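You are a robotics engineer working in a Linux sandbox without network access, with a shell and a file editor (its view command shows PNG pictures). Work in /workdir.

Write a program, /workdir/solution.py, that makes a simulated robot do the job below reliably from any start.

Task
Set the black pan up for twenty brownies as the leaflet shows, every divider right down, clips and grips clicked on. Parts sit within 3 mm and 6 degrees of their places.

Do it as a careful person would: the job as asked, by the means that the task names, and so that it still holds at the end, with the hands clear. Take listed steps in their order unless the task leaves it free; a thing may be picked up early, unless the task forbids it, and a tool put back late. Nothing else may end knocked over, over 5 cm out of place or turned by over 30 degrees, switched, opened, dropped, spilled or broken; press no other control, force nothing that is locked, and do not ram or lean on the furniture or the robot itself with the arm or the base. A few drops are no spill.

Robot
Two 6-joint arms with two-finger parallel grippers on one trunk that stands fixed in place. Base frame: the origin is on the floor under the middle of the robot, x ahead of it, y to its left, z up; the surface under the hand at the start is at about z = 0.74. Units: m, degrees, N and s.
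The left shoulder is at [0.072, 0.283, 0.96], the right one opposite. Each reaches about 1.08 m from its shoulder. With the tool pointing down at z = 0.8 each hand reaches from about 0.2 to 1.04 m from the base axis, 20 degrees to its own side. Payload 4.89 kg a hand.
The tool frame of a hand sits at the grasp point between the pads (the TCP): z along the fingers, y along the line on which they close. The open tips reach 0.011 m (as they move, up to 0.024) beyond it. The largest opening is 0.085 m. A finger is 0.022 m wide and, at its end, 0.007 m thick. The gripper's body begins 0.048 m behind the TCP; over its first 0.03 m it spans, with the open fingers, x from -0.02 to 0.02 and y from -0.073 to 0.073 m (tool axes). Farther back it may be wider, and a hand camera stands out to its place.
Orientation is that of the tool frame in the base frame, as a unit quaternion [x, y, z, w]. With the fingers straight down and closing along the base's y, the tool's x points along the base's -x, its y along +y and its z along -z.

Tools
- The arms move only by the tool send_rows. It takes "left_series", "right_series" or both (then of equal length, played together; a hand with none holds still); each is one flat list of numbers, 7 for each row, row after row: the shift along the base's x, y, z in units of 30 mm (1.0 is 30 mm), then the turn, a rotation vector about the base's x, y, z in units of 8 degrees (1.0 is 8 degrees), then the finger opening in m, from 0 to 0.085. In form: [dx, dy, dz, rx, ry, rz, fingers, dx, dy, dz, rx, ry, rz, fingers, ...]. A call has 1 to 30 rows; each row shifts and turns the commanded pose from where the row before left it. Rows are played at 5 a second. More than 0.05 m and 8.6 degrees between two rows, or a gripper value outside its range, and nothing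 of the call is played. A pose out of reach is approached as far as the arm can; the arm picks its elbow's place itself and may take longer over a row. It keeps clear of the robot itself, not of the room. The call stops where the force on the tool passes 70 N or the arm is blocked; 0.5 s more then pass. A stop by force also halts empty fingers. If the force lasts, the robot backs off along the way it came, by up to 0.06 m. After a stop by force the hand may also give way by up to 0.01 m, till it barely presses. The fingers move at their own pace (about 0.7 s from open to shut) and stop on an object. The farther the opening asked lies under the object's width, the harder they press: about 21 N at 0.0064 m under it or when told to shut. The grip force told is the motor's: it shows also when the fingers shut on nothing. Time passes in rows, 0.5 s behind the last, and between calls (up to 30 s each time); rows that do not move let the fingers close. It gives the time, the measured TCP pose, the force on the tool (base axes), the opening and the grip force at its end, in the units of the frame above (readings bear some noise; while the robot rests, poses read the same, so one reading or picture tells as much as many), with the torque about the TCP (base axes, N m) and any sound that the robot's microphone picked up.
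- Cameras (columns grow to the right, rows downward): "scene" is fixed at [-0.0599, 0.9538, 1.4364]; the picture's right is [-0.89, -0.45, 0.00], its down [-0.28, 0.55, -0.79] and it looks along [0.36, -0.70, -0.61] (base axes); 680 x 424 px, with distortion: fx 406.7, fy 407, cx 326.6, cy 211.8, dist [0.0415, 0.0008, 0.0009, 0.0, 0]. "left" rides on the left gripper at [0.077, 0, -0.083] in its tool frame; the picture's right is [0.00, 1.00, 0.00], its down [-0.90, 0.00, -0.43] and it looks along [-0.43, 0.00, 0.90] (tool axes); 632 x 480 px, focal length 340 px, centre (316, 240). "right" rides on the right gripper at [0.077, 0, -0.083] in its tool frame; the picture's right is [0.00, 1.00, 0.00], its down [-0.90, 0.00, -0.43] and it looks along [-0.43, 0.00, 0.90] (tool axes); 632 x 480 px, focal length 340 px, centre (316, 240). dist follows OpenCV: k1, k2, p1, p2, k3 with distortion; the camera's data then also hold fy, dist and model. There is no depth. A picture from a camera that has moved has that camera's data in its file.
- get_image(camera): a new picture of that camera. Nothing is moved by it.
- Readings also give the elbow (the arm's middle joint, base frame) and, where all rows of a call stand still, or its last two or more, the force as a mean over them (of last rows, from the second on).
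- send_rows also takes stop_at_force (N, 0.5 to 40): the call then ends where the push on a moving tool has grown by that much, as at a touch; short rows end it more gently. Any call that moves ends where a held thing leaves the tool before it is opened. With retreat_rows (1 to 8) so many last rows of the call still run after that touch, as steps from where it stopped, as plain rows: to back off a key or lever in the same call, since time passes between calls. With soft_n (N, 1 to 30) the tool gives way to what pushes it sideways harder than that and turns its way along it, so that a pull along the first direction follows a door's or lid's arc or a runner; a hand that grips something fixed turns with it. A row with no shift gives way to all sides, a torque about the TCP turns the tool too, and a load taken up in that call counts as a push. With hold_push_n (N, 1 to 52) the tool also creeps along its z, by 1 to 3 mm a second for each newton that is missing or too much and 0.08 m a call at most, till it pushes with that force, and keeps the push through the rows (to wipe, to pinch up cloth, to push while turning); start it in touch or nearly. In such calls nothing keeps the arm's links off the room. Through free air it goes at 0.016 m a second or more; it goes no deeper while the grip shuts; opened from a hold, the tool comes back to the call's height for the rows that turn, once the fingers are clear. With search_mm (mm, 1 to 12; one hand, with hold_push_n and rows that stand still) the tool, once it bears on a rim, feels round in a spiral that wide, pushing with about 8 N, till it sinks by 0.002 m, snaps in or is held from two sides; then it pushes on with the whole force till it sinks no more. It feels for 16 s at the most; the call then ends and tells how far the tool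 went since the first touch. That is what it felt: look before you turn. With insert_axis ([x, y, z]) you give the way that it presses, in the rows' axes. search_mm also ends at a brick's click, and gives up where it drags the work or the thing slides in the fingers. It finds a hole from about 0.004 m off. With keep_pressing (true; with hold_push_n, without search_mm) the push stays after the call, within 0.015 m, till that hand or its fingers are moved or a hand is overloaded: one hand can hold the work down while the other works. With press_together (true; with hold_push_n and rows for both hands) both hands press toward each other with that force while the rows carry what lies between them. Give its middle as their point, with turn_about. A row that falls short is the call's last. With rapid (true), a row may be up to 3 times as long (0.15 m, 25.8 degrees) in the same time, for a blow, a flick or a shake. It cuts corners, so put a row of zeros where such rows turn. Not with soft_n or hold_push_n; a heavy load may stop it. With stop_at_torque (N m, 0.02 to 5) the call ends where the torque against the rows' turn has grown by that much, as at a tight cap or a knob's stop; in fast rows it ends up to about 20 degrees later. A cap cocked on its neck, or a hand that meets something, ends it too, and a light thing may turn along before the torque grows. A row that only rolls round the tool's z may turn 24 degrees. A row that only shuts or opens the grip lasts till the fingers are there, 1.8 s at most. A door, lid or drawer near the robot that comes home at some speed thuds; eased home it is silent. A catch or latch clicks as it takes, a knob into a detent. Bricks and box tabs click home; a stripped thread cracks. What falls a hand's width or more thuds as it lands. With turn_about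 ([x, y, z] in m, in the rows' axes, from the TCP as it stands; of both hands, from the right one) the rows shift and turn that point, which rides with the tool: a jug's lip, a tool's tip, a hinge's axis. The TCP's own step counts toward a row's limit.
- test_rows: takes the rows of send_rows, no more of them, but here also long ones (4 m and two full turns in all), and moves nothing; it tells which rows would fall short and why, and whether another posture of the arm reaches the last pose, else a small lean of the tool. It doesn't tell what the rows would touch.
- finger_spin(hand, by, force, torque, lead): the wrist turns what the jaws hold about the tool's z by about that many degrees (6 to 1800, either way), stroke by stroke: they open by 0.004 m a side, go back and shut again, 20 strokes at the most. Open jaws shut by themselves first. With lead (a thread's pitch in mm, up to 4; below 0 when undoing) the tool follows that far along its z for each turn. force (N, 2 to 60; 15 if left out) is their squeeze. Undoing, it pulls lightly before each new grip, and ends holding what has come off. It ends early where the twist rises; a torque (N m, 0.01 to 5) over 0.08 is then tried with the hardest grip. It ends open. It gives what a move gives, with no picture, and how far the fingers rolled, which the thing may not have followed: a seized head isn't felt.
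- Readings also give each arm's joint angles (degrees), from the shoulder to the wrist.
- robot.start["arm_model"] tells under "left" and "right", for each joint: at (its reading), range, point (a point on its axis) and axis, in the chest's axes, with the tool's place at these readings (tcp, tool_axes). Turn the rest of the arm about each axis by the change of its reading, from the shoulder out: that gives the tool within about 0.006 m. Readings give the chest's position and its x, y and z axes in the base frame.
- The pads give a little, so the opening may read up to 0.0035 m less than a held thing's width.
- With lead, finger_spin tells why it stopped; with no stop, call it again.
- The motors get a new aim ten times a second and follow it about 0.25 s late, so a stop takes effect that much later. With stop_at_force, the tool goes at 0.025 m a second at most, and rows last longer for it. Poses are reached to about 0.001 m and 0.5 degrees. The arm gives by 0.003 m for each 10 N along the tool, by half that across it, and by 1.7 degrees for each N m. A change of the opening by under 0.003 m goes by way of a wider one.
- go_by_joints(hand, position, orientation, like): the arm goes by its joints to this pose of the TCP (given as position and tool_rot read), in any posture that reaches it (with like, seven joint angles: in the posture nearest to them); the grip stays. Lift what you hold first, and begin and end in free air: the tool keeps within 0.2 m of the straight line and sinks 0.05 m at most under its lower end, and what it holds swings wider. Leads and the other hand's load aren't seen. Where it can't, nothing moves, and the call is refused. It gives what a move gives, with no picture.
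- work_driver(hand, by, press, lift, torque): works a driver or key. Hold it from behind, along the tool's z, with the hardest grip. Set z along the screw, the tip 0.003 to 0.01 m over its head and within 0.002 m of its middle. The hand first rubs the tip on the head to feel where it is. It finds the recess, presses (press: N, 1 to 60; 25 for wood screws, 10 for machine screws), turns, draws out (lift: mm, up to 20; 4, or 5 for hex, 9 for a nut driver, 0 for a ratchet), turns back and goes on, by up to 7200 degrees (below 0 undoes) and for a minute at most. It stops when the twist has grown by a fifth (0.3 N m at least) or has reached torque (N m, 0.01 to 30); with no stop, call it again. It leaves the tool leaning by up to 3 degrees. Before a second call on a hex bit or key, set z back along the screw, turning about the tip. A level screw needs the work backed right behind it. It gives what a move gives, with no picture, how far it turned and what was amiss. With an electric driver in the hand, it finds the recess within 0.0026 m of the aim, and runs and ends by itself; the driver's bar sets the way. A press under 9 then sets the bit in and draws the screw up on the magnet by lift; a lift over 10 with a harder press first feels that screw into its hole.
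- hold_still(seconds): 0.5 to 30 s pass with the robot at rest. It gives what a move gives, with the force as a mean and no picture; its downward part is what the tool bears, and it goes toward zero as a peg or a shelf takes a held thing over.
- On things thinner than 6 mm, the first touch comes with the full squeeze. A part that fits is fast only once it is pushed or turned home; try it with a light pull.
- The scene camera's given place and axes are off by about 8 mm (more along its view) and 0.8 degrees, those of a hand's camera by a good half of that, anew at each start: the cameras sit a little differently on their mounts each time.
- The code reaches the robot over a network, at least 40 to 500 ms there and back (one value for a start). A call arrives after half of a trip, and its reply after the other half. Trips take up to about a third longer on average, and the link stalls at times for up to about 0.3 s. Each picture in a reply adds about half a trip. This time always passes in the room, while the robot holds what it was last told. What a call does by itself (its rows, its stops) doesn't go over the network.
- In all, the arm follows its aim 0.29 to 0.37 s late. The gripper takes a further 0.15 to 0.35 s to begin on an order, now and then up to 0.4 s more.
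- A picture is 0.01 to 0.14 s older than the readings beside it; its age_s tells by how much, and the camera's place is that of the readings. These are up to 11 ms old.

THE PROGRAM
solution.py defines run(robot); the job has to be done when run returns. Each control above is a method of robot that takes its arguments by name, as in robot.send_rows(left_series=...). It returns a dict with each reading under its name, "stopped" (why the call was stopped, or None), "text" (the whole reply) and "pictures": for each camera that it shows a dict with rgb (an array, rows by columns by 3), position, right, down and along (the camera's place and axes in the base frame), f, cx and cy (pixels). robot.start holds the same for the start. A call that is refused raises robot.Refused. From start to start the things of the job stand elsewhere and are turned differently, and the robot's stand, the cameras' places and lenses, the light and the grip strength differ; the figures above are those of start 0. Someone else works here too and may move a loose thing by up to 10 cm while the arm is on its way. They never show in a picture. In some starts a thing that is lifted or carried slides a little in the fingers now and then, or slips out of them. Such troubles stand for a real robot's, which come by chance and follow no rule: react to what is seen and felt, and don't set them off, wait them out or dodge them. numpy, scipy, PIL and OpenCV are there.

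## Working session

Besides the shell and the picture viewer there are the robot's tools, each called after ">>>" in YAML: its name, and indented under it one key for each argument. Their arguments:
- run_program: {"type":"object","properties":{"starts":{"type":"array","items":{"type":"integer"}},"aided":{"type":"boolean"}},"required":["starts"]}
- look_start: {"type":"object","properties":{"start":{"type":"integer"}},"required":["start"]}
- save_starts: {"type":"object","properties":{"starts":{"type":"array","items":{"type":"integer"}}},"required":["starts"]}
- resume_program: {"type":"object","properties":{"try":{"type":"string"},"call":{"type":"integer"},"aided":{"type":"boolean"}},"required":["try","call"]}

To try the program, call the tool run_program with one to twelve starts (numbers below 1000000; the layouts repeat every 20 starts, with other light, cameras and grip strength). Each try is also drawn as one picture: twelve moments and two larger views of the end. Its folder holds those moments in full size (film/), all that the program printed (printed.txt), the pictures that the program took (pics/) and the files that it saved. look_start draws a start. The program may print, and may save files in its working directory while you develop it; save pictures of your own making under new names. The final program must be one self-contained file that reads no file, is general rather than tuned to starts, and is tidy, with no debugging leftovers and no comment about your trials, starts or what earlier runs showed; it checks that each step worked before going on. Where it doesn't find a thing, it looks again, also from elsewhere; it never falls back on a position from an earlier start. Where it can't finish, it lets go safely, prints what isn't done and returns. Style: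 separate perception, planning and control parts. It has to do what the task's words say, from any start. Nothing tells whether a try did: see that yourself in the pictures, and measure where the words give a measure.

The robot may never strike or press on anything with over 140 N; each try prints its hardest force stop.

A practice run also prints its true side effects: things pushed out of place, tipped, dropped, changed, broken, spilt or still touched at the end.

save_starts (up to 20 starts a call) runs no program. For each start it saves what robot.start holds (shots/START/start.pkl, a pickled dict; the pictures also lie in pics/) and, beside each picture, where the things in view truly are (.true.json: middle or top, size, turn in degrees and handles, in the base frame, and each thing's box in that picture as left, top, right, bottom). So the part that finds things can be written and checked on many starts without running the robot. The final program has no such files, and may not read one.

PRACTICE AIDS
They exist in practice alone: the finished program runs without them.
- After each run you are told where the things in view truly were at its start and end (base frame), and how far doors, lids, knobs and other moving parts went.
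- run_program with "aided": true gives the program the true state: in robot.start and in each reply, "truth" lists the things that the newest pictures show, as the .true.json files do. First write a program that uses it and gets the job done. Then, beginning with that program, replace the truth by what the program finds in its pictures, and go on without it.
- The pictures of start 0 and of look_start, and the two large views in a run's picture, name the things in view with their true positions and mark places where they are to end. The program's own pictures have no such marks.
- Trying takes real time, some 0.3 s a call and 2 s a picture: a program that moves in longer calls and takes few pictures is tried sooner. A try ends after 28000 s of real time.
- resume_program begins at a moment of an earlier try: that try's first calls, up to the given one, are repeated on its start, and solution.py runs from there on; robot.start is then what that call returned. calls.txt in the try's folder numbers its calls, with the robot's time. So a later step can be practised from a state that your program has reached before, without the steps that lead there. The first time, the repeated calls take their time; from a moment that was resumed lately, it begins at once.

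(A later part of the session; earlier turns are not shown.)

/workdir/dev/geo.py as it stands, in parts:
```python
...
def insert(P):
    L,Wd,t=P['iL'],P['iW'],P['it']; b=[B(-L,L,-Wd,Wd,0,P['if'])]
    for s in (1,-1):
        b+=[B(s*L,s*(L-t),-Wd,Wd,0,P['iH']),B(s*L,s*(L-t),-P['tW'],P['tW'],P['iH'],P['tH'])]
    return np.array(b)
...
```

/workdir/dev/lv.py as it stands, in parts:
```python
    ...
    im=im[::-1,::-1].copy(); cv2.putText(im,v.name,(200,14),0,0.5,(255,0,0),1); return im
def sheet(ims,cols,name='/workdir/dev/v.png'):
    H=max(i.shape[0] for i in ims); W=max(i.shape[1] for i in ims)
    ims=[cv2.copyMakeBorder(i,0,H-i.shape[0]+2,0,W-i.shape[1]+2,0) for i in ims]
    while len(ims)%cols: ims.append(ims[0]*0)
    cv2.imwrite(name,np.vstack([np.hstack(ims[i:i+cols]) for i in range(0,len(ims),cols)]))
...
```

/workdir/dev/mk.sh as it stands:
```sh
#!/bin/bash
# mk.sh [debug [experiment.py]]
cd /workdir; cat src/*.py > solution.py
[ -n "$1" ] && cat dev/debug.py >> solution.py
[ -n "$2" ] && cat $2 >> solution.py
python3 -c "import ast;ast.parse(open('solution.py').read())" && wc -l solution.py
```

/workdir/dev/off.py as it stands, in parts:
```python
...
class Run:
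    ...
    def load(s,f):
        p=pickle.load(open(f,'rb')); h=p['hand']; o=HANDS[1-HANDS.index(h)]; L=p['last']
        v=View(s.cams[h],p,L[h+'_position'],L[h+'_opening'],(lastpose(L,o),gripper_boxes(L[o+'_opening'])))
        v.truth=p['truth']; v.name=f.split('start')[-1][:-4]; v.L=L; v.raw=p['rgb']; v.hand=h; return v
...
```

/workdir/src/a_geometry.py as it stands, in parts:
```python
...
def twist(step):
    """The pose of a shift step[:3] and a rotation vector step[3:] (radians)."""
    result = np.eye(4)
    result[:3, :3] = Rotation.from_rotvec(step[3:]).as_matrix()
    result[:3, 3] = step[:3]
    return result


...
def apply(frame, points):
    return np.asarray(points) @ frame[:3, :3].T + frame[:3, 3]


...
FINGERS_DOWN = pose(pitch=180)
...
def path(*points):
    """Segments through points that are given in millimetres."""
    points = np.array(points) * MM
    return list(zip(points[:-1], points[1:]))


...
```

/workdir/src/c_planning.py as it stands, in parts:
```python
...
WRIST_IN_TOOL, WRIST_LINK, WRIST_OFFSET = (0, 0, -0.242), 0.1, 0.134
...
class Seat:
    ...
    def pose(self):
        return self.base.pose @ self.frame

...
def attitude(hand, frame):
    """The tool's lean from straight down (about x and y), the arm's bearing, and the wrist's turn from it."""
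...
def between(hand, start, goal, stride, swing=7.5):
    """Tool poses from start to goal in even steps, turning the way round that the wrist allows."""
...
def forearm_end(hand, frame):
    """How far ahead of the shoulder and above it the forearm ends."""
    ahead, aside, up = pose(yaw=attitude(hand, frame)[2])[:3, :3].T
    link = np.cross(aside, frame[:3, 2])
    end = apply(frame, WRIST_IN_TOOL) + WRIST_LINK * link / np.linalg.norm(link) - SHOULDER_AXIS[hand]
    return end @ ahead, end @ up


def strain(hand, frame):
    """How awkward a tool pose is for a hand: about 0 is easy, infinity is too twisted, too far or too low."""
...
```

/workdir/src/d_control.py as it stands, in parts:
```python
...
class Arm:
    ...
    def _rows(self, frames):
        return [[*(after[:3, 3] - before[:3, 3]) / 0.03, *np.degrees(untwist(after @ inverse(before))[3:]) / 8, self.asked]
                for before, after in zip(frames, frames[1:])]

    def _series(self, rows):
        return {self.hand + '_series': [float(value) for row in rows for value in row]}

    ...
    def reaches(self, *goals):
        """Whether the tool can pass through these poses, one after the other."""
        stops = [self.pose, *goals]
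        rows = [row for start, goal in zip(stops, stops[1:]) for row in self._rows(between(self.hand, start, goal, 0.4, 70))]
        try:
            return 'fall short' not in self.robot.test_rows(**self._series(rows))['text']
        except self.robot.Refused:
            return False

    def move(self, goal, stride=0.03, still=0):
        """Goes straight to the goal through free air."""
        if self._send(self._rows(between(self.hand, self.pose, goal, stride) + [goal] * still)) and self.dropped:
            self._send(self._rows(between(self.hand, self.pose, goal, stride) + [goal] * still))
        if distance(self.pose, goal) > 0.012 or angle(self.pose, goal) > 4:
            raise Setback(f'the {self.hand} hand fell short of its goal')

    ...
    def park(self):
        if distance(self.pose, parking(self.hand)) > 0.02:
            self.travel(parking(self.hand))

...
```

```bash
cd /workdir; grep -n "no reach\|SETBACK\|pick\|== fill\|choices" runs/027_start2/log.txt | sed -n 1,200p | tail -80 | cut -c1-200
```

```text
456:1023.0   choices 218 218 1.4s
457:1023.0     no reach left [480.9 301.6 814.5] [-0.  -0.   2.1 -7.4]
458:1023.0     no reach left [480.9 301.6 814.5] [-0.  -0.   2.1 -7.4]
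459:1023.0     no reach left [480.9 301.6 814.5] [-0.  -0.   2.1 -7.4]
460:1029.0     no reach right [480.9 301.6 814.5] [ -0.   -0.   50.5 -55.8]
461:1029.0     no reach right [480.9 301.6 814.5] [ -0.   -0.   50.5 124.2]
462:1029.0     no reach left [497.6 300.1 814.5] [-0.  -0.   1.9 -7.1]
463:1029.0     no reach left [464.1 303.2 814.5] [-0.  -0.   2.5 -7.7]
464:1029.0     no reach left [480.9 301.6 814.5] [-0.  -0.   2.1 -7.4]
465:1029.0     no reach left [503.7 299.5 816.6] [ 1.4 14.9  0.9 -6.2]
466:1029.0     no reach left [464.1 303.2 814.5] [-0.  -0.   2.5 -7.7]
467:1029.0     no reach left [497.6 300.1 814.5] [-0.  -0.   1.9 -7.1]
468:1029.0     no reach left [458.1 303.8 816.6] [ -1.4 -14.9   4.1  -9.4]
469:1029.0     no reach left [503.7 299.5 816.6] [ 1.4 14.9  0.9 -6.2]
470:1029.0     no reach left [ 440.    33.1 1016.4] [-20.8   0.  -22.3 -67.7]
471:1029.0     no reach left [ 421.    27.1 1016.4] [-17.  -11.9 -28.6 -26.4]
472:1029.0     no reach left [ 440.    30.3 1005.2] [-25.    0.  -20.8 -69.2]
473:1029.0     no reach left [ 422.6   24.8 1005.2] [-20.5 -14.4 -27.7 -27.3]
474:1029.0     no reach left [ 440.    30.3 1005.2] [-25.    0.  -20.8 -69.2]
475:1029.0     no reach left [ 422.6   24.8 1005.2] [-20.5 -14.4 -27.7 -27.3]
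476:1029.0     no reach left [ 440.    19.5 1014.5] [ -9.5   0.  -28.7 -61.3]
477:1029.0     no reach left [ 440.    19.5 1014.5] [ -9.5   0.  -28.7 -61.3]
478:1029.0  pick left handle grip [290.8 354.  749. ] roll 0 at [-28.6   0.   28.9] open 40 att [ 28.8  -8.6 -19.6  93. ]
481:1035.3     no reach left [276.8 307.3 803.5] [ 28.8  -8.5 -24.2  97.7]
482:1035.3 SETBACK in grasp the left hand has no way to its goal
486:1042.0 == fill handle grip [152.4   0.   48. ]
487:1042.0   choices 218 218 1.3s
488:1042.0     no reach left [480.8 301.8 814.5] [-0.  -0.   2.2 -7.4]
489:1042.0     no reach left [480.8 301.8 814.5] [-0.  -0.   2.2 -7.4]
490:1042.0     no reach left [480.8 301.8 814.5] [-0.  -0.   2.2 -7.4]
491:1047.8     no reach right [480.8 301.8 814.5] [ -0.   -0.   50.5 -55.8]
492:1047.8     no reach right [480.8 301.8 814.5] [ -0.   -0.   50.5 124.2]
493:1047.8     no reach left [497.5 300.3 814.5] [-0.  -0.   1.9 -7.1]
494:1047.8     no reach left [464.  303.3 814.5] [-0.  -0.   2.5 -7.7]
495:1047.8     no reach left [480.8 301.8 814.5] [-0.  -0.   2.2 -7.4]
496:1047.8     no reach left [503.6 299.7 816.6] [ 1.4 14.9  0.9 -6.1]
497:1047.8     no reach left [464.  303.3 814.5] [-0.  -0.   2.5 -7.7]
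498:1047.8     no reach left [497.5 300.3 814.5] [-0.  -0.   1.9 -7.1]
499:1047.8     no reach left [458.  303.9 816.6] [ -1.4 -14.9   4.1  -9.3]
500:1047.8     no reach left [503.6 299.7 816.6] [ 1.4 14.9  0.9 -6.1]
501:1047.8     no reach left [ 440.    33.1 1016.4] [-20.8   0.  -22.3 -67.7]
502:1047.8     no reach left [ 421.    27.1 1016.4] [-17.  -11.9 -28.6 -26.4]
503:1047.8     no reach left [ 440.    30.3 1005.2] [-25.    0.  -20.8 -69.2]
504:1047.8     no reach left [ 422.6   24.8 1005.2] [-20.5 -14.4 -27.7 -27.3]
505:1047.8     no reach left [ 440.    30.3 1005.2] [-25.    0.  -20.8 -69.2]
506:1047.8     no reach left [ 422.6   24.8 1005.2] [-20.5 -14.4 -27.7 -27.3]
507:1047.8     no reach left [ 440.    19.5 1014.5] [ -9.5   0.  -28.7 -61.3]
508:1047.8     no reach left [ 440.    19.5 1014.5] [ -9.5   0.  -28.7 -61.3]
509:1047.8  pick left handle grip [290.6 353.8 749. ] roll 0 at [-28.6   0.   28.9] open 40 att [ 28.8  -8.5 -19.7  93.2]
512:1053.8     no reach left [276.7 307.5 803.5] [ 28.8  -8.5 -24.1  97.7]
513:1053.8 SETBACK in grasp the left hand has no way to its goal
517:1060.5 == fill handle grip [152.4   0.   48. ]
518:1060.5   choices 218 218 1.3s
519:1060.5     no reach left [480.7 301.9 814.5] [-0.  -0.   2.2 -7.4]
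520:1060.5     no reach left [480.7 301.9 814.5] [-0.  -0.   2.2 -7.4]
521:1060.5     no reach left [480.7 301.9 814.5] [-0.  -0.   2.2 -7.4]
522:1066.4     no reach right [480.7 301.9 814.5] [ -0.   -0.   50.5 -55.7]
523:1066.4     no reach right [480.7 301.9 814.5] [ -0.   -0.   50.5 124.3]
524:1066.4     no reach left [497.4 300.3 814.5] [-0.  -0.   1.9 -7.1]
525:1066.4     no reach left [464.  303.4 814.5] [-0.  -0.   2.5 -7.7]
526:1066.4     no reach left [480.7 301.9 814.5] [-0.  -0.   2.2 -7.4]
527:1066.4     no reach left [503.5 299.8 816.6] [ 1.4 14.9  0.9 -6.1]
528:1066.4     no reach left [464.  303.4 814.5] [-0.  -0.   2.5 -7.7]
529:1066.4     no reach left [497.4 300.3 814.5] [-0.  -0.   1.9 -7.1]
530:1066.4     no reach left [457.9 303.9 816.6] [ -1.4 -14.9   4.1  -9.3]
531:1066.4     no reach left [503.5 299.8 816.6] [ 1.4 14.9  0.9 -6.1]
532:1066.4     no reach left [ 440.    33.1 1016.4] [-20.8   0.  -22.3 -67.7]
533:1066.4     no reach left [ 421.    27.1 1016.4] [-17.  -11.9 -28.6 -26.4]
534:1066.4     no reach left [ 440.    30.3 1005.2] [-25.    0.  -20.8 -69.2]
535:1066.4     no reach left [ 422.6   24.8 1005.2] [-20.5 -14.4 -27.7 -27.3]
536:1066.4     no reach left [ 440.    30.3 1005.2] [-25.    0.  -20.8 -69.2]
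537:1066.4     no reach left [ 422.6   24.8 1005.2] [-20.5 -14.4 -27.7 -27.3]
538:1066.4     no reach left [ 440.    19.5 1014.5] [ -9.5   0.  -28.7 -61.3]
539:1066.4     no reach left [ 440.    19.5 1014.5] [ -9.5   0.  -28.7 -61.3]
540:1066.4  pick left handle grip [290.5 354.  749. ] roll 0 at [-28.6   0.   28.9] open 40 att [ 28.8  -8.5 -19.6  93.2]
543:1072.6     no reach left [276.9 307.2 803.5] [ 28.8  -8.5 -24.2  97.7]
544:1072.6 SETBACK in grasp the left hand has no way to its goal
548:1079.5 == fill handle grip [152.4   0.   48. ]
549:1079.5   choices 218 218 1.9s
550:1079.5     no reach left [480.9 301.8 814.5] [-0.  -0.   2.2 -7.4]
```

```bash
cd /workdir; python3 - <<'E'
import pickle
s=pickle.load(open('shots/0/start.pkl','rb')) if __import__('os').path.exists('shots/0/start.pkl') else None
import pprint
pprint.pprint(s['arm_model']['left'])
E
cat dev/x_sing.py | head -40
```

```text
{'at': [-5.11, 11.89, 0.0, 98.85, 110.76, 89.98, -5.1],
 'axis': [[0.0, 0.0, -1.0],
          [-0.0891, 0.996, 0.0],
          [0.0, 0.0, 0.0],
          [-0.0891, 0.996, 0.0],
          [0.0891, -0.996, 0.0],
          [0.996, 0.0891, 0.0003],
          [-0.0003, 0.0003, 1.0]],
 'point': [[0.06, 0.42, 0.0],
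           [0.0723, 0.2825, 0.0],
           [0.0723, 0.2825, 0.0],
           [0.1479, 0.4208, 0.4159],
           [0.513, 0.4535, 0.277],
           [0.5243, 0.327, 0.277],
           [0.6239, 0.3359, 0.1771]],
 'range': [[-170.0, 170.0],
           [-95.0, 112.0],
           [0.0, 0.0],
           [2.0, 164.0],
           [-66.0, 273.0],
           [-170.0, 170.0],
           [-175.0, 175.0]],
 'slides': [False, False, False, False, False, False, False],
 'tcp': [0.624, 0.3358, 0.035],
 'tool_axes': [[-1.0, -0.0002, -0.0003],
               [-0.0002, 1.0, -0.0003],
               [0.0003, -0.0003, -1.0]]}

def experiment(job, robot):
    arm = job.arms['left']; R = arm.readings
    m = robot.start.get('arm_model')
    def show(tag): log(tag, arm.pose[:3, 3] * 1000, attitude('left', arm.pose), 'wrist', apply(arm.pose, WRIST_IN_TOOL) * 1000, R['left_joint angles'], R['left_wrist_force'], R.get('stopped'))
    show('start')
    target = np.array([0.62, 0.66, 0.765])
    for yaw in (-130, -70, 0):
        goal = viewpoint(target, yaw, 30, 0.34); log(yaw, goal[:3, 3] * 1000, strain('left', goal), arm.reaches(goal))
        if np.isfinite(strain('left', goal)) and arm.reaches(goal): break
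    for f in between('left', arm.pose, goal, 0.035)[1:]:
        log('  goal', f[:3, 3] * 1000, attitude('left', f), robot.test_rows(**arm._series(arm._rows([arm.pose, f]))) ['text'][:150])
        stop = arm._send(arm._rows(between('left', arm.pose, f, 0.005, 1.5)), stop_at_force=8); show('step')
        if stop or distance(arm.pose, f) > 0.02: break
    p = robot.get_image(camera='scene')['pictures']['scene']['rgb']; cv2.imwrite('scene.png', p[..., ::-1])
```

```bash
cd /workdir; sed -n 395,456p runs/027_start2/log.txt | cut -c1-170; tail -30 runs/027_start2/calls.txt | cut -c1-200; ls runs/027_start2 | grep -v "png\|pkl"
```

```text
 982.5     no reach left [480.7 302.  814.5] [-0.  -0.   2.2 -7.4]
 982.5     no reach left [480.7 302.  814.5] [-0.  -0.   2.2 -7.4]
 982.5     no reach left [480.7 302.  814.5] [-0.  -0.   2.2 -7.4]
 988.6     no reach right [480.7 302.  814.5] [ -0.   -0.   50.5 -55.8]
 988.6     no reach right [480.7 302.  814.5] [ -0.   -0.   50.5 124.2]
 988.6     no reach left [497.4 300.5 814.5] [-0.  -0.   1.9 -7.1]
 988.6     no reach left [463.9 303.6 814.5] [-0.  -0.   2.5 -7.7]
 988.6     no reach left [480.7 302.  814.5] [-0.  -0.   2.2 -7.4]
 988.6     no reach left [503.5 300.  816.6] [ 1.4 14.9  0.9 -6.2]
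 988.6     no reach left [463.9 303.6 814.5] [-0.  -0.   2.5 -7.7]
 988.6     no reach left [497.4 300.5 814.5] [-0.  -0.   1.9 -7.1]
 988.6     no reach left [457.9 304.1 816.6] [ -1.4 -14.9   4.1  -9.3]
 988.6     no reach left [503.5 300.  816.6] [ 1.4 14.9  0.9 -6.2]
 988.6     no reach left [ 440.    33.1 1016.4] [-20.8   0.  -22.3 -67.7]
 988.6     no reach left [ 421.    27.1 1016.4] [-17.  -11.9 -28.6 -26.4]
 988.6     no reach left [ 440.    30.3 1005.2] [-25.    0.  -20.8 -69.2]
 988.6     no reach left [ 422.6   24.8 1005.2] [-20.5 -14.4 -27.7 -27.3]
 988.6     no reach left [ 440.    30.3 1005.2] [-25.    0.  -20.8 -69.2]
 988.6     no reach left [ 422.6   24.8 1005.2] [-20.5 -14.4 -27.7 -27.3]
 988.6     no reach left [ 440.    19.5 1014.5] [ -9.5   0.  -28.7 -61.3]
 988.6     no reach left [ 440.    19.5 1014.5] [ -9.5   0.  -28.7 -61.3]
 988.6  pick left handle grip [290.1 353.6 749. ] roll 0 at [-28.6   0.   28.9] open 40 att [ 28.7  -8.6 -19.8  93.1]
 996.5    pic 94 left
 996.5   correct handle grip True 1.00/124 [ 0.3 -0.   0.   0.  -0.   0. ] err [ 0.3 -0.2  0. ] yaw -0.6 tilt 0.0/0
 996.5     no reach left [276.4 307.3 803.5] [ 28.8  -8.6 -24.2  97.6]
 996.5 SETBACK in grasp the left hand has no way to its goal
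1003.4    pic 95 left
1003.4   correct pan True 1.00/188 [-0.1 -0.2 -0.   0.  -0.   0. ] err [-0.1  0.2  2.3] yaw -0.2 tilt 0.0/0
1003.4   correct insert True 1.00/193 [ 0.1 -0.   0.   0.  -0.   0. ] err [ 0.5 -0.6 -0. ] yaw -0.2 tilt 0.0/0
1003.4 == fill handle grip [152.4   0.   48. ]
1003.4   choices 218 218 1.8s
1003.4     no reach left [480.8 302.  814.5] [-0.  -0.   2.2 -7.4]
1003.4     no reach left [480.8 302.  814.5] [-0.  -0.   2.2 -7.4]
1003.4     no reach left [480.8 302.  814.5] [-0.  -0.   2.2 -7.4]
1009.6     no reach right [480.8 302.  814.5] [ -0.   -0.   50.5 -55.7]
1009.6     no reach right [480.8 302.  814.5] [ -0.   -0.   50.5 124.3]
1009.6     no reach left [497.5 300.4 814.5] [-0.  -0.   1.9 -7.1]
1009.6     no reach left [464.  303.5 814.5] [-0.  -0.   2.5 -7.7]
1009.6     no reach left [480.8 302.  814.5] [-0.  -0.   2.2 -7.4]
1009.6     no reach left [503.6 299.9 816.6] [ 1.4 14.9  0.9 -6.1]
1009.6     no reach left [464.  303.5 814.5] [-0.  -0.   2.5 -7.7]
1009.6     no reach left [497.5 300.4 814.5] [-0.  -0.   1.9 -7.1]
1009.6     no reach left [458.  304.  816.6] [ -1.4 -14.9   4.1  -9.3]
1009.6     no reach left [503.6 299.9 816.6] [ 1.4 14.9  0.9 -6.1]
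1009.6     no reach left [ 440.    33.1 1016.4] [-20.8   0.  -22.3 -67.7]
1009.6     no reach left [ 421.    27.1 1016.4] [-17.  -11.9 -28.6 -26.4]
1009.6     no reach left [ 440.    30.3 1005.2] [-25.    0.  -20.8 -69.2]
1009.6     no reach left [ 422.6   24.8 1005.2] [-20.5 -14.4 -27.7 -27.3]
1009.6     no reach left [ 440.    30.3 1005.2] [-25.    0.  -20.8 -69.2]
1009.6     no reach left [ 422.6   24.8 1005.2] [-20.5 -14.4 -27.7 -27.3]
1009.6     no reach left [ 440.    19.5 1014.5] [ -9.5   0.  -28.7 -61.3]
1009.6     no reach left [ 440.    19.5 1014.5] [ -9.5   0.  -28.7 -61.3]
1009.6  pick left handle grip [290.3 353.8 749. ] roll 0 at [-28.6   0.   28.9] open 40 att [ 28.8  -8.6 -19.7  93.1]
1016.1    pic 96 left
1016.1   correct handle grip True 1.00/107 [ 0.3 -0.5  0.   0.  -0.  -0. ] err [ 0.8 -0.   0. ] yaw -0.6 tilt 0.0/0
1016.1     no reach left [277.  307.4 803.5] [ 28.8  -8.6 -24.1  97.5]
1016.1 SETBACK in grasp the left hand has no way to its goal
1023.0    pic 97 left
1023.0   correct pan True 1.00/189 [-0.3  0.1 -0.   0.   0.  -0.1] err [-0.2 -0.1  2.3] yaw -0.3 tilt 0.0/0
1023.0   correct insert True 1.00/188 [-0. -0.  0.  0.  0.  0.] err [ 0.4 -0.9 -0. ] yaw -0.2 tilt 0.0/0
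1023.0 == fill handle grip [152.4   0.   48. ]
1023.0   choices 218 218 1.4s
909 1162.6 s test_rows
910 1166.2 s send_rows
911 1166.2 s test_rows
912 1166.3 s test_rows
913 1166.5 s test_rows
914 1166.5 s test_rows
915 1166.6 s test_rows
916 1166.8 s test_rows
917 1166.9 s test_rows
918 1167.0 s test_rows
919 1167.0 s test_rows
920 1167.2 s test_rows
921 1168.3 s test_rows
922 1168.4 s test_rows
923 1168.5 s test_rows
924 1168.6 s test_rows
925 1168.7 s test_rows
926 1168.7 s test_rows
927 1168.8 s test_rows
928 1168.9 s test_rows
929 1169.0 s test_rows
930 1169.0 s test_rows
931 1169.1 s test_rows
932 1172.5 s send_rows
933 1172.5 s get_image
934 1172.8 s test_rows
935 1174.5 s send_rows
936 1175.8 s send_rows
937 1175.9 s test_rows
938 1178.8 s send_rows
calls.txt
film
log.txt
pics
printed.txt
solution.py
```

```bash
cd /workdir; grep -c "no reach" runs/*/log.txt; grep -h "pick .*grip\|pick .*clip" runs/01[2-5]*/log.txt | cut -c1-140 | awk '{print}' | sort -k6,6 | head -70
```

```text
runs/013_start0/log.txt:0
runs/013_start5/log.txt:0
runs/014_start0/log.txt:4
runs/014_start5/log.txt:0
runs/015_start15/log.txt:0
runs/015_start16/log.txt:0
runs/015_start17/log.txt:0
runs/015_start18/log.txt:0
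runs/015_start19/log.txt:3
runs/015_start4/log.txt:2
runs/015_start5/log.txt:0
runs/015_start8/log.txt:0
runs/016_start0/log.txt:0
runs/016_start4/log.txt:2
runs/017_start4/log.txt:0
runs/018_start4/log.txt:0
runs/019_start4/log.txt:0
runs/020_start4/log.txt:0
runs/021_start1/log.txt:0
runs/021_start2/log.txt:0
runs/021_start3/log.txt:0
runs/021_start6/log.txt:0
runs/021_start7/log.txt:0
runs/021_start9/log.txt:8
runs/022_start3/log.txt:31
runs/023_start3/log.txt:0
runs/024_start3/log.txt:502
runs/024_start6/log.txt:180
runs/025_start3/log.txt:3
runs/025_start7/log.txt:0
runs/026_start7/log.txt:0
runs/027_start1/log.txt:49
runs/027_start2/log.txt:236
runs/027_start7/log.txt:0
runs/027_start9/log.txt:8
 492.9  pick right handle grip [251.1 -24.7 749. ] roll 0 at [-0.  0. 26.] att [-0.   0.  46.4 60.3]
 452.5  pick right rim clip [256.5   8.9 748. ] roll 0 at [-0.   0.  25.9] att [ 0.   0.  48.9 -4.6]
 466.8  pick left rim clip [258.1  61.5 748. ] roll 0 at [ 0.  -0.  25.9] att [  0.    0.  -42.    0.7]
 498.4  pick right handle grip [261.  -83.8 749. ] roll 0 at [-0.  0. 26.] att [ -0.   -0.   39.1 -19.9]
 567.8  pick left rim clip [288.4 225.5 748. ] roll 0 at [ 0.  -0.  25.9] att [ -0.   -0.  -13.9 -54.2]
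 502.5  pick left handle grip [289.9 342.5 749. ] roll 0 at [-6.   0.  28.1] att [ 14.5   3.7  -2.3 -73.3]
 452.4  pick left rim clip [300.  175.2 748. ] roll 0 at [ 0.  -0.  25.9] att [ -0.    0.  -22.6  17.8]
 647.3  pick left handle grip [307.  -36.7 749. ] roll 0 at [ 0. -0. 26.] att [ -0.   -0.  -46.6   2.3]
 531.9  pick left rim clip [316.2 145.9 748. ] roll 0 at [-0.   0.  25.9] att [  0.   -0.  -26.   50.1]
 606.6  pick left handle grip [318.  314.5 749. ] roll 0 at [-0.  0. 26.] att [-0.  -0.   6.5 83. ]
 502.0  pick right handle grip [334.  -49.7 749. ] roll 0 at [-0.  0. 26.] att [ 0.   0.  36.6 25.4]
 463.7  pick left rim clip [355.6 122.9 748. ] roll 0 at [ 0.  -0.  25.9] att [  0.    0.  -26.5 -60.9]
```

```bash
cd /workdir; cat > dev/x_inner.py <<'E'

def experiment(job, robot):
    arm = job.arms['left']; R = arm.readings
    arm.move(pose(0.45, 0.35, 0.98) @ FINGERS_DOWN)
    rng = np.random.default_rng(1); out = []
    for i in range(700):
        x, y = rng.uniform(0.2, 0.4), rng.uniform(0.0, 0.6)
        z = rng.choice([0.775, 0.775, 0.81, 0.86, 0.93, 1.0])
        lean = rng.choice([0, 0, 15, 30]); d = rng.uniform(0, 2 * np.pi)
        goal = twist(np.radians([0, 0, 0, lean * np.cos(d), lean * np.sin(d), 0])) @ pose(yaw=rng.uniform(-150, 150)) @ FINGERS_DOWN
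        goal[:3, 3] = x, y, z
        if not np.isfinite(strain('left', goal)): continue
        rows = arm._rows(between('left', arm.pose, goal, 0.4, 70))
        try: text = robot.test_rows(**arm._series(rows))['text']
        except robot.Refused as e: text = 'REFUSED ' + str(e)
        out.append((goal, text))
    _pk.dump(out, open('inner.pkl', 'wb'))
E
dev/mk.sh d dev/x_inner.py
```

```text
1774 solution.py
```

>>> run_program:
  starts: [2]
  aided: true

```text
start 2: the program ran to its end; ended at 52 s after 652 calls; force stops 0; side effects: none; picture: runs/028_start2/film.png
truly, at the start (base frame, m): square-cornered baking pan middle [0.467, 0.15, 0.768], turned -95.0 degrees; lifting insert middle [0.464, 0.493, 0.78], turned 80.0 degrees; long divider middle [0.465, -0.218, 0.768], turned -111.0 degrees; long divider middle [0.495, -0.23, 0.768], turned -111.0 degrees; long divider middle [0.526, -0.242, 0.768], turned -111.0 degrees; short divider middle [0.341, -0.171, 0.768], turned -111.0 degrees; short divider middle [0.372, -0.183, 0.768], turned -111.0 degrees; short divider middle [0.403, -0.194, 0.768], turned -111.0 degrees; short divider middle [0.434, -0.206, 0.768], turned -111.0 degrees; rim clip middle [0.263, 0.217, 0.748], turned -179.0 degrees; handle grip middle [0.29, 0.354, 0.749], turned -16.0 degrees; rim clip middle [0.245, 0.165, 0.748], turned -18.0 degrees; handle grip middle [0.259, 0.043, 0.749], turned 160.0 degrees; strip holder middle [0.434, -0.206, 0.751], turned -111.0 degrees; leaflet middle [0.732, 0.064, 0.873], turned -82.0 degrees
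truly, at the end (base frame, m): square-cornered baking pan middle [0.467, 0.15, 0.768], turned -95.0 degrees; lifting insert middle [0.464, 0.493, 0.78], turned 80.0 degrees; long divider middle [0.465, -0.218, 0.768], turned -111.0 degrees; long divider middle [0.495, -0.23, 0.768], turned -111.0 degrees; long divider middle [0.526, -0.242, 0.768], turned -111.0 degrees; short divider middle [0.341, -0.171, 0.768], turned -111.0 degrees; short divider middle [0.372, -0.183, 0.768], turned -111.0 degrees; short divider middle [0.403, -0.194, 0.768], turned -111.0 degrees; short divider middle [0.434, -0.206, 0.768], turned -111.0 degrees; rim clip middle [0.263, 0.217, 0.748], turned -179.0 degrees; handle grip middle [0.29, 0.354, 0.749], turned -16.0 degrees; rim clip middle [0.245, 0.165, 0.748], turned -18.0 degrees; handle grip middle [0.259, 0.043, 0.749], turned 160.0 degrees; strip holder middle [0.434, -0.206, 0.751], turned -111.0 degrees; leaflet middle [0.732, 0.064, 0.873], turned -82.0 degrees
```

```bash
cd /workdir; cat src/a*.py src/b*.py src/c*.py src/d*.py src/e*.py > dev/cur.py; python3 - <<'E'
import sys,pickle,re,collections; sys.path.insert(0,'dev')
from cur import *
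out=pickle.load(open('runs/028_start2/inner.pkl','rb'))
print(collections.Counter(re.sub(r'[-\d.]+','#',t)[:260] for g,t in out).most_common(12))
rows=[]
for g,t in out:
    a,u=forearm_end('left',g); at=attitude('left',g)
    rows.append((np.hypot(a,u),a,u,'fall short' in t,g[:3,3]*1000,at,t))
rows.sort(key=lambda r:r[0])
np.set_printoptions(precision=0,suppress=True,linewidth=200)
for lo in np.arange(0,0.4,0.02):
    s=[r for r in rows if lo<=r[0]<lo+0.02]
    print('%.2f'%lo,len(s),sum(r[3] for r in s))
print('fails beyond 0.13')
for r in rows:
    if r[3] and r[0]>0.13: print('%.3f %.3f %.3f'%r[:3],r[4],r[5],r[6][:170].replace('\n',' '))
E
```

```text
[('every row is in reach', 507), ("left hand would fall short: row # (row #: the arm would meet the robot's body; short by # m and # degrees; no clear posture reaches the last pose from here; it does with the tool turned by [#, #, #] degrees about the base axes)", 95), ("left hand would fall short: row # (row #: the arm would meet the robot's body; short by # m and # degrees; another posture of the arm reaches the last pose)", 35), ("left hand would fall short: row # (row #: the arm would meet the robot's body; short by # m and # degrees; no clear posture reaches the last pose from here)", 8), ("left hand would fall short: row #, # (row #: the arm would meet the robot's body; short by # m and # degrees; another posture of the arm reaches the last pose)", 2), ("left hand would fall short: row #, # (row #: the arm would meet the robot's body; short by # m and # degrees; no clear posture reaches the last pose from here; it does with the tool turned by [#, #, #] degrees about the base axes)", 2), ("left hand would fall short: row #, # (row #: the arm would meet the robot's body; short by # m and # degrees; no clear posture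 reaches the last pose from here)", 1), ("left hand would fall short: row #, #, # (row #: the arm would meet the robot's body; short by # m and # degrees; no clear posture reaches the last pose from here; it does with the tool turned by [#, #, #] degrees about the base axes)", 1)]
0.00 1 1
0.02 4 4
0.04 9 9
0.06 10 10
0.08 27 27
0.10 26 26
0.12 23 23
0.14 37 18
0.16 48 6
0.18 28 1
0.20 47 4
0.22 53 4
0.24 41 0
0.26 43 3
0.28 46 5
0.30 50 3
0.32 35 0
0.34 32 0
0.36 17 0
0.38 18 0
fails beyond 0.13
0.130 0.117 0.057 [226. 226. 775.] [ -0.  -0. -18.   5.] left hand would fall short: row 1 (row 1: the arm would meet the robot's body; short by 0.037 m and 1.0 degrees; no clear posture reaches the last pose from here; it does
0.131 0.118 0.057 [294. 523. 775.] [  0.  -0.  55. -45.] left hand would fall short: row 1 (row 1: the arm would meet the robot's body; short by 0.032 m and 1.0 degrees; no clear posture reaches the last pose from here; it does
0.131 0.094 0.092 [267. 532. 810.] [ 0.  0. 63. 37.] left hand would fall short: row 2 (row 2: the arm would meet the robot's body; short by 0.032 m and 10.0 degrees; no clear posture reaches the last pose from here; it doe
0.131 0.074 0.109 [328. 357. 860.] [  2. -15.  19. -19.] left hand would fall short: row 1 (row 1: the arm would meet the robot's body; short by 0.014 m and 1.0 degrees; no clear posture reaches the last pose from here; it does
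0.132 0.119 0.055 [277. 491. 810.] [ 29.   9.  22. -84.] left hand would fall short: row 1 (row 1: the arm would meet the robot's body; short by 0.015 m and 4.0 degrees; no clear posture reaches the last pose from here; it does
0.132 0.028 0.130 [298. 290. 930.] [  0. -30.   1. -13.] left hand would fall short: row 1 (row 1: the arm would meet the robot's body; short by 0.02 m and 4.0 degrees; no clear posture reaches the last pose from here; it does 
0.133 0.120 0.057 [255. 252. 775.] [ 0. -0. -9. 52.] left hand would fall short: row 1 (row 1: the arm would meet the robot's body; short by 0.023 m and 3.0 degrees; no clear posture reaches the last pose from here; it does
0.133 0.120 0.057 [293. 531. 775.] [ 0.  0. 57. 41.] left hand would fall short: row 2 (row 2: the arm would meet the robot's body; short by 0.03 m and 9.0 degrees; no clear posture reaches the last pose from here; it does 
0.133 0.120 0.057 [226. 223. 775.] [  0.  -0. -18.  74.] left hand would fall short: row 1 (row 1: the arm would meet the robot's body; short by 0.032 m and 5.0 degrees; no clear posture reaches the last pose from here; it does
0.134 -0.008 0.134 [261. 245. 930.] [-12. -28.   4.   7.] left hand would fall short: row 1 (row 1: the arm would meet the robot's body; short by 0.031 m and 4.0 degrees; no clear posture reaches the last pose from here; it does
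0.137 0.124 0.057 [224. 216. 775.] [ -0.  -0. -20. -51.] left hand would fall short: row 2 (row 2: the arm would meet the robot's body; short by 0.03 m and 7.0 degrees; no clear posture reaches the last pose from here; it does 
0.139 -0.088 0.107 [222. 498. 810.] [ -3. -30. 155.  77.] left hand would fall short: row 3, 4 (row 3: the arm would meet the robot's body; short by 0.069 m and 51.0 degrees; no clear posture reaches the last pose from here)
0.139 0.105 0.092 [272. 297. 810.] [-0. -0.  3. -4.] left hand would fall short: row 1 (row 1: the arm would meet the robot's body; short by 0.013 m and 0.0 degrees; no clear posture reaches the last pose from here; it does
0.140 0.094 0.104 [230. 289. 810.] [-27.  14.  30.  -3.] left hand would fall short: row 1 (row 1: the arm would meet the robot's body; short by 0.045 m and 6.0 degrees; no clear posture reaches the last pose from here; it does
0.141 0.129 0.057 [288. 285. 775.] [ -0.  -0.  -0. -53.] left hand would fall short: row 1 (row 1: the arm would meet the robot's body; short by 0.008 m and 2.0 degrees; no clear posture reaches the last pose from here; it does
0.142 0.130 0.057 [276. 265. 775.] [-0. -0. -5. -8.] left hand would fall short: row 1 (row 1: the arm would meet the robot's body; short by 0.004 m and 0.0 degrees; no clear posture reaches the last pose from here; it does
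0.142 0.010 0.142 [216. 346. 860.] [  0.   0.  25. 116.] left hand would fall short: row 3 (row 3: the arm would meet the robot's body; short by 0.045 m and 24.0 degrees; no clear posture reaches the last pose from here; it doe
0.143 0.110 0.092 [287. 523. 810.] [ 0.  0. 57. 72.] left hand would fall short: row 2 (row 2: the arm would meet the robot's body; short by 0.011 m and 5.0 degrees; no clear posture reaches the last pose from here; it does
0.144 -0.021 0.142 [214. 439. 860.] [  0.  -0.  66. -29.] left hand would fall short: row 1 (row 1: the arm would meet the robot's body; short by 0.076 m and 10.0 degrees; no clear posture reaches the last pose from here; it doe
0.144 -0.025 0.142 [208. 461. 860.] [  0.  -0.  76. -53.] left hand would fall short: row 1 (row 1: the arm would meet the robot's body; short by 0.079 m and 6.0 degrees; no clear posture reaches the last pose from here; it does
0.144 0.111 0.092 [279. 541. 810.] [ 0. -0. 61. 14.] left hand would fall short: row 2 (row 2: the arm would meet the robot's body; short by 0.011 m and 3.0 degrees; no clear posture reaches the last pose from here; it does
0.145 0.112 0.092 [226. 232. 810.] [ -0.  -0. -16.  -8.] left hand would fall short: row 1 (row 1: the arm would meet the robot's body; short by 0.011 m and 1.0 degrees; no clear posture reaches the last pose from here; it does
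0.146 0.118 0.085 [215. 466. 810.] [18. 24. 26. 92.] left hand would fall short: row 2 (row 2: the arm would meet the robot's body; short by 0.007 m and 3.0 degrees; no clear posture reaches the last pose from here; it does
0.146 0.033 0.142 [249. 417. 860.] [ 0. -0. 44.  3.] left hand would fall short: row 1 (row 1: the arm would meet the robot's body; short by 0.041 m and 8.0 degrees; no clear posture reaches the last pose from here; it does
0.146 0.014 0.145 [203. 164. 930.] [-26. -15. -10. -89.] left hand would fall short: row 2 (row 2: the arm would meet the robot's body; short by 0.019 m and 6.0 degrees; no clear posture reaches the last pose from here; it does
0.147 0.135 0.060 [321. 528. 775.] [-11. -10.  65.  -0.] left hand would fall short: row 1 (row 1: the arm would meet the robot's body; short by 0.003 m and 1.0 degrees; no clear posture reaches the last pose from here; it does
0.148 0.042 0.142 [255. 410. 860.] [ 0. -0. 40. 27.] left hand would fall short: row 1 (row 1: the arm would meet the robot's body; short by 0.027 m and 8.0 degrees; no clear posture reaches the last pose from here; it does
0.150 0.049 0.142 [215. 293. 860.] [ 0. -0.  3. -1.] left hand would fall short: row 1 (row 1: the arm would meet the robot's body; short by 0.039 m and 0.0 degrees; no clear posture reaches the last pose from here; it does
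0.150 0.010 0.150 [226. 315. 860.] [ -15.    0.   37. -125.] left hand would fall short: row 2 (row 2: the arm would meet the robot's body; short by 0.056 m and 20.0 degrees; no clear posture reaches the last pose from here; it doe
0.152 0.014 0.151 [237. 498. 860.] [-10. -12.  92.  17.] left hand would fall short: row 2 (row 2: the arm would meet the robot's body; short by 0.07 m and 27.0 degrees; no clear posture reaches the last pose from here; it does
0.154 0.060 0.142 [224. 549. 860.] [  0.  -0.  78. -31.] left hand would fall short: row 1 (row 1: the arm would meet the robot's body; short by 0.042 m and 6.0 degrees; no clear posture reaches the last pose from here; it does
0.162 -0.037 0.157 [231. 344. 860.] [-29.  -8.  86.  62.] left hand would fall short: row 3 (row 3: the arm would meet the robot's body; short by 0.083 m and 51.0 degrees; no clear posture reaches the last pose from here)
0.163 0.067 0.149 [275. 347. 860.] [-15.  -0.  36. -50.] left hand would fall short: row 1 (row 1: the arm would meet the robot's body; short by 0.007 m and 1.0 degrees; no clear posture reaches the last pose from here; it does
0.164 -0.097 0.132 [240. 336. 860.] [-17. -25.  79. -46.] left hand would fall short: row 1 (row 1: the arm would meet the robot's body; short by 0.097 m and 18.0 degrees; no clear posture reaches the last pose from here)
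0.172 -0.094 0.145 [216. 513. 930.] [  21.  -21.   95. -104.] left hand would fall short: row 1 (row 1: the arm would meet the robot's body; short by 0.074 m and 8.0 degrees; no clear posture reaches the last pose from here; it does
0.175 -0.092 0.149 [264. 457. 860.] [  -6.  -29.  125. -150.] left hand would fall short: row 1 (row 1: the arm would meet the robot's body; short by 0.087 m and 14.0 degrees; no clear posture reaches the last pose from here)
0.175 -0.099 0.144 [204. 341. 860.] [-10. -11.  70.  43.] left hand would fall short: row 2 (row 2: the arm would meet the robot's body; short by 0.084 m and 36.0 degrees; no clear posture reaches the last pose from here; it doe
0.187 0.098 0.160 [210. 427. 860.] [-28.  11.  68.  24.] left hand would fall short: row 2 (row 2: the arm would meet the robot's body; short by 0.047 m and 16.0 degrees; no clear posture reaches the last pose from here; it doe
0.212 0.007 0.212 [228. 385. 930.] [ 0.  0. 40. 65.] left hand would fall short: row 2 (row 2: the arm would meet the robot's body; short by 0.032 m and 14.0 degrees; no clear posture reaches the last pose from here; it doe
0.216 -0.040 0.212 [202. 384. 930.] [  -0.    0.   52. -143.] left hand would fall short: row 2 (row 2: the arm would meet the robot's body; short by 0.063 m and 23.0 degrees; no clear posture reaches the last pose from here; it doe
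0.216 -0.001 0.216 [223. 572. 930.] [ -1. -30. 131. 155.] left hand would fall short: row 3, 4, 5 (row 3: the arm would meet the robot's body; short by 0.006 m and 5.0 degrees; no clear posture reaches the last pose from here; i
0.217 0.044 0.212 [255. 446. 930.] [ 0. -0. 50.  9.] left hand would fall short: row 1 (row 1: the arm would meet the robot's body; short by 0.008 m and 2.0 degrees; no clear posture reaches the last pose from here; it does
0.224 -0.089 0.205 [ 256.  391. 1000.] [  10.  -28.   50. -114.] left hand would fall short: row 2 (row 2: the arm would meet the robot's body; short by 0.03 m and 11.0 degrees; no clear posture reaches the last pose from here; it does
0.226 0.064 0.217 [271. 323. 930.] [-30.  -1.  47. -71.] left hand would fall short: row 1 (row 1: the arm would meet the robot's body; short by 0.016 m and 3.0 degrees; no clear posture reaches the last pose from here; it does
0.228 0.034 0.225 [218. 315. 930.] [-29.   6.  52.  16.] left hand would fall short: row 2 (row 2: the arm would meet the robot's body; short by 0.049 m and 15.0 degrees; no clear posture reaches the last pose from here; it doe
0.229 -0.096 0.208 [226. 274. 930.] [-25. -17.  65. -42.] left hand would fall short: row 1 (row 1: the arm would meet the robot's body; short by 0.073 m and 12.0 degrees; no clear posture reaches the last pose from here; it doe
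0.275 0.023 0.274 [ 286.  311. 1000.] [ -28.  -12.   49. -120.] left hand would fall short: row 2 (row 2: the arm would meet the robot's body; short by 0.004 m and 2.0 degrees; no clear posture reaches the last pose from here; it does
0.277 -0.099 0.259 [ 202.  358. 1000.] [ -1. -15.  53.  55.] left hand would fall short: row 2 (row 2: the arm would meet the robot's body; short by 0.058 m and 25.0 degrees; no clear posture reaches the last pose from here; it doe
0.278 0.000 0.278 [ 275.  413. 1000.] [ -9. -12.  64. -83.] left hand would fall short: row 1 (row 1: the arm would meet the robot's body; short by 0.009 m and 1.0 degrees; no clear posture reaches the last pose from here; it does
0.283 0.028 0.282 [ 244.  397. 1000.] [  -0.   -0.   39. -108.] left hand would fall short: row 1 (row 1: the arm would meet the robot's body; short by 0.003 m and 1.0 degrees; no clear posture reaches the last pose from here; it does
0.289 -0.100 0.271 [ 223.  339. 1000.] [ -6. -14.  62. 151.] left hand would fall short: row 4 (row 4: the arm would meet the robot's body; short by 0.021 m and 19.0 degrees; no clear posture reaches the last pose from here; it doe
0.296 -0.095 0.280 [ 225.  585. 1000.] [ 14. -27. 152. -22.] left hand would fall short: row 2 (row 2: the arm would meet the robot's body; short by 0.125 m and 51.0 degrees; no clear posture reaches the last pose from here; it doe
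0.296 0.052 0.291 [ 261.  483. 1000.] [-12.  -8.  76.  59.] left hand would fall short: row 2 (row 2: the arm would meet the robot's body; short by 0.013 m and 7.0 degrees; no clear posture reaches the last pose from here; it does
0.300 0.292 0.069 [208.  65. 775.] [ -0.  15. -40. -24.] left hand would fall short: row 2 (row 2: the arm would meet the robot's body; short by 0.009 m and 1.0 degrees; no clear posture reaches the last pose from here; it does
0.308 0.303 0.057 [200.  19. 775.] [ -0.  -0. -52.  12.] left hand would fall short: row 2 (row 2: the arm would meet the robot's body; short by 0.007 m and 1.0 degrees; no clear posture reaches the last pose from here)
0.311 -0.087 0.298 [ 232.  375. 1000.] [-22. -20. 116.  33.] left hand would fall short: row 3 (row 3: the arm would meet the robot's body; short by 0.069 m and 48.0 degrees; no clear posture reaches the last pose from here)
0.312 -0.087 0.299 [ 232.  418. 1000.] [ -20.  -23.  134. -110.] left hand would fall short: row 1 (row 1: the arm would meet the robot's body; short by 0.07 m and 12.0 degrees; no clear posture reaches the last pose from here; it does
```

```bash
cd /workdir; grep -h "pick .*grip" runs/0{11,21}_start2/log.txt | cut -c1-150; cat > dev/x_inner.py <<'E'

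def experiment(job, robot):
    arm = job.arms['right']; R = arm.readings
    job.arms['left'].park()
    arm.move(pose(0.45, 0.0, 0.98) @ FINGERS_DOWN)
    rng = np.random.default_rng(1); out = []
    for i in range(700):
        x, y = rng.uniform(0.22, 0.6), rng.uniform(0.1, 0.5)
        z = rng.choice([0.775, 0.775, 0.81, 0.86, 0.93, 1.0])
        lean = rng.choice([0, 0, 15, 30]); d = rng.uniform(0, 2 * np.pi)
        goal = twist(np.radians([0, 0, 0, lean * np.cos(d), lean * np.sin(d), 0])) @ pose(yaw=rng.uniform(-150, 150)) @ FINGERS_DOWN
        goal[:3, 3] = x, y, z
        if not np.isfinite(strain('right', goal)): continue
        rows = arm._rows(between('right', arm.pose, goal, 0.4, 70))
        try: text = robot.test_rows(**arm._series(rows))['text']
        except robot.Refused as e: text = 'REFUSED ' + str(e)
        out.append((goal, text))
    _pk.dump(out, open('inner.pkl', 'wb'))
E
dev/mk.sh d dev/x_inner.py
```

```text
1775 solution.pygrep: runs/011_start2/log.txt: No such file or directory
```

>>> run_program:
  starts: [2]
  aided: true

```text
start 2: the program ran to its end; ended at 38 s after 414 calls; force stops 0; side effects: none; picture: runs/029_start2/film.png
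truly, at the start (base frame, m): square-cornered baking pan middle [0.467, 0.15, 0.768], turned -95.0 degrees; lifting insert middle [0.464, 0.493, 0.78], turned 80.0 degrees; long divider middle [0.465, -0.218, 0.768], turned -111.0 degrees; long divider middle [0.495, -0.23, 0.768], turned -111.0 degrees; long divider middle [0.526, -0.242, 0.768], turned -111.0 degrees; short divider middle [0.341, -0.171, 0.768], turned -111.0 degrees; short divider middle [0.372, -0.183, 0.768], turned -111.0 degrees; short divider middle [0.403, -0.194, 0.768], turned -111.0 degrees; short divider middle [0.434, -0.206, 0.768], turned -111.0 degrees; rim clip middle [0.263, 0.217, 0.748], turned -179.0 degrees; handle grip middle [0.29, 0.354, 0.749], turned -16.0 degrees; rim clip middle [0.245, 0.165, 0.748], turned -18.0 degrees; handle grip middle [0.259, 0.043, 0.749], turned 160.0 degrees; strip holder middle [0.434, -0.206, 0.751], turned -111.0 degrees; leaflet middle [0.732, 0.064, 0.873], turned -82.0 degrees
truly, at the end (base frame, m): square-cornered baking pan middle [0.467, 0.15, 0.768], turned -95.0 degrees; lifting insert middle [0.464, 0.493, 0.78], turned 80.0 degrees; long divider middle [0.465, -0.218, 0.768], turned -111.0 degrees; long divider middle [0.495, -0.23, 0.768], turned -111.0 degrees; long divider middle [0.526, -0.242, 0.768], turned -111.0 degrees; short divider middle [0.341, -0.171, 0.768], turned -111.0 degrees; short divider middle [0.372, -0.183, 0.768], turned -111.0 degrees; short divider middle [0.403, -0.194, 0.768], turned -111.0 degrees; short divider middle [0.434, -0.206, 0.768], turned -111.0 degrees; rim clip middle [0.263, 0.217, 0.748], turned -179.0 degrees; handle grip middle [0.29, 0.354, 0.749], turned -16.0 degrees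; rim clip middle [0.245, 0.165, 0.748], turned -18.0 degrees; handle grip middle [0.259, 0.043, 0.749], turned 160.0 degrees; strip holder middle [0.434, -0.206, 0.751], turned -111.0 degrees; leaflet middle [0.732, 0.064, 0.873], turned -82.0 degrees
```

```bash
cd /workdir; python3 - <<'E'
import sys,pickle,re,collections; sys.path.insert(0,'dev')
from cur import *
out=pickle.load(open('runs/029_start2/inner.pkl','rb'))
for k,v in collections.Counter(re.sub(r'[-\d.]+','#',t)[:110] for g,t in out).most_common(12): print(v,k)
np.set_printoptions(precision=0,suppress=True,linewidth=200)
img=np.full((900,1500,3),255,np.uint8)
for g,t in out:
    a,u=forearm_end('right',g); at=attitude('right',g); w=apply(g,WRIST_IN_TOOL)
    col=(0,160,0) if 'fall short' not in t else (0,0,255) if 'body' in t else (255,0,0)
    cv2.circle(img,(int(750-w[1]*1400),int(900-w[0]*1200)),4,col,-1)
for x in np.arange(0.1,0.75,0.1): cv2.line(img,(0,int(900-x*1200)),(750,int(900-x*1200)),(200,200,200)); cv2.putText(img,'%.1f'%x,(0,int(900-x*1200)),0,0.5,(0,0,0))
for y in np.arange(0,0.55,0.1): cv2.line(img,(int(750-y*1400),0),(int(750-y*1400),900),(200,200,200)); cv2.putText(img,'%.1f'%y,(int(750-y*1400),20),0,0.5,(0,0,0))
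out=pickle.load(open('runs/028_start2/inner.pkl','rb'))
for g,t in out:
    a,u=forearm_end('left',g)
    col=(0,160,0) if 'fall short' not in t else (0,0,255)
    cv2.circle(img,(int(950+a*1500),int(700-u*1500)),3,col,-1)
for v in np.arange(-0.1,0.4,0.05):
    cv2.line(img,(int(950+v*1500),100),(int(950+v*1500),850),(200,200,200)); cv2.putText(img,'%.2f'%v,(int(950+v*1500),870),0,0.5,(0,0,0))
    cv2.line(img,(800,int(700-v*1500)),(1500,int(700-v*1500)),(200,200,200)); cv2.putText(img,'%.2f'%v,(770,int(700-v*1500)),0,0.5,(0,0,0))
cv2.imwrite('dev/v.png',img)
E
```

```text
337 every row is in reach
73 right hand would fall short: row # (row #: the arm would meet the other arm; short by # m and # degrees; no cl
1 right hand would fall short: row #, # (row #: the arm would meet the other arm; short by # m and # degrees; no
```

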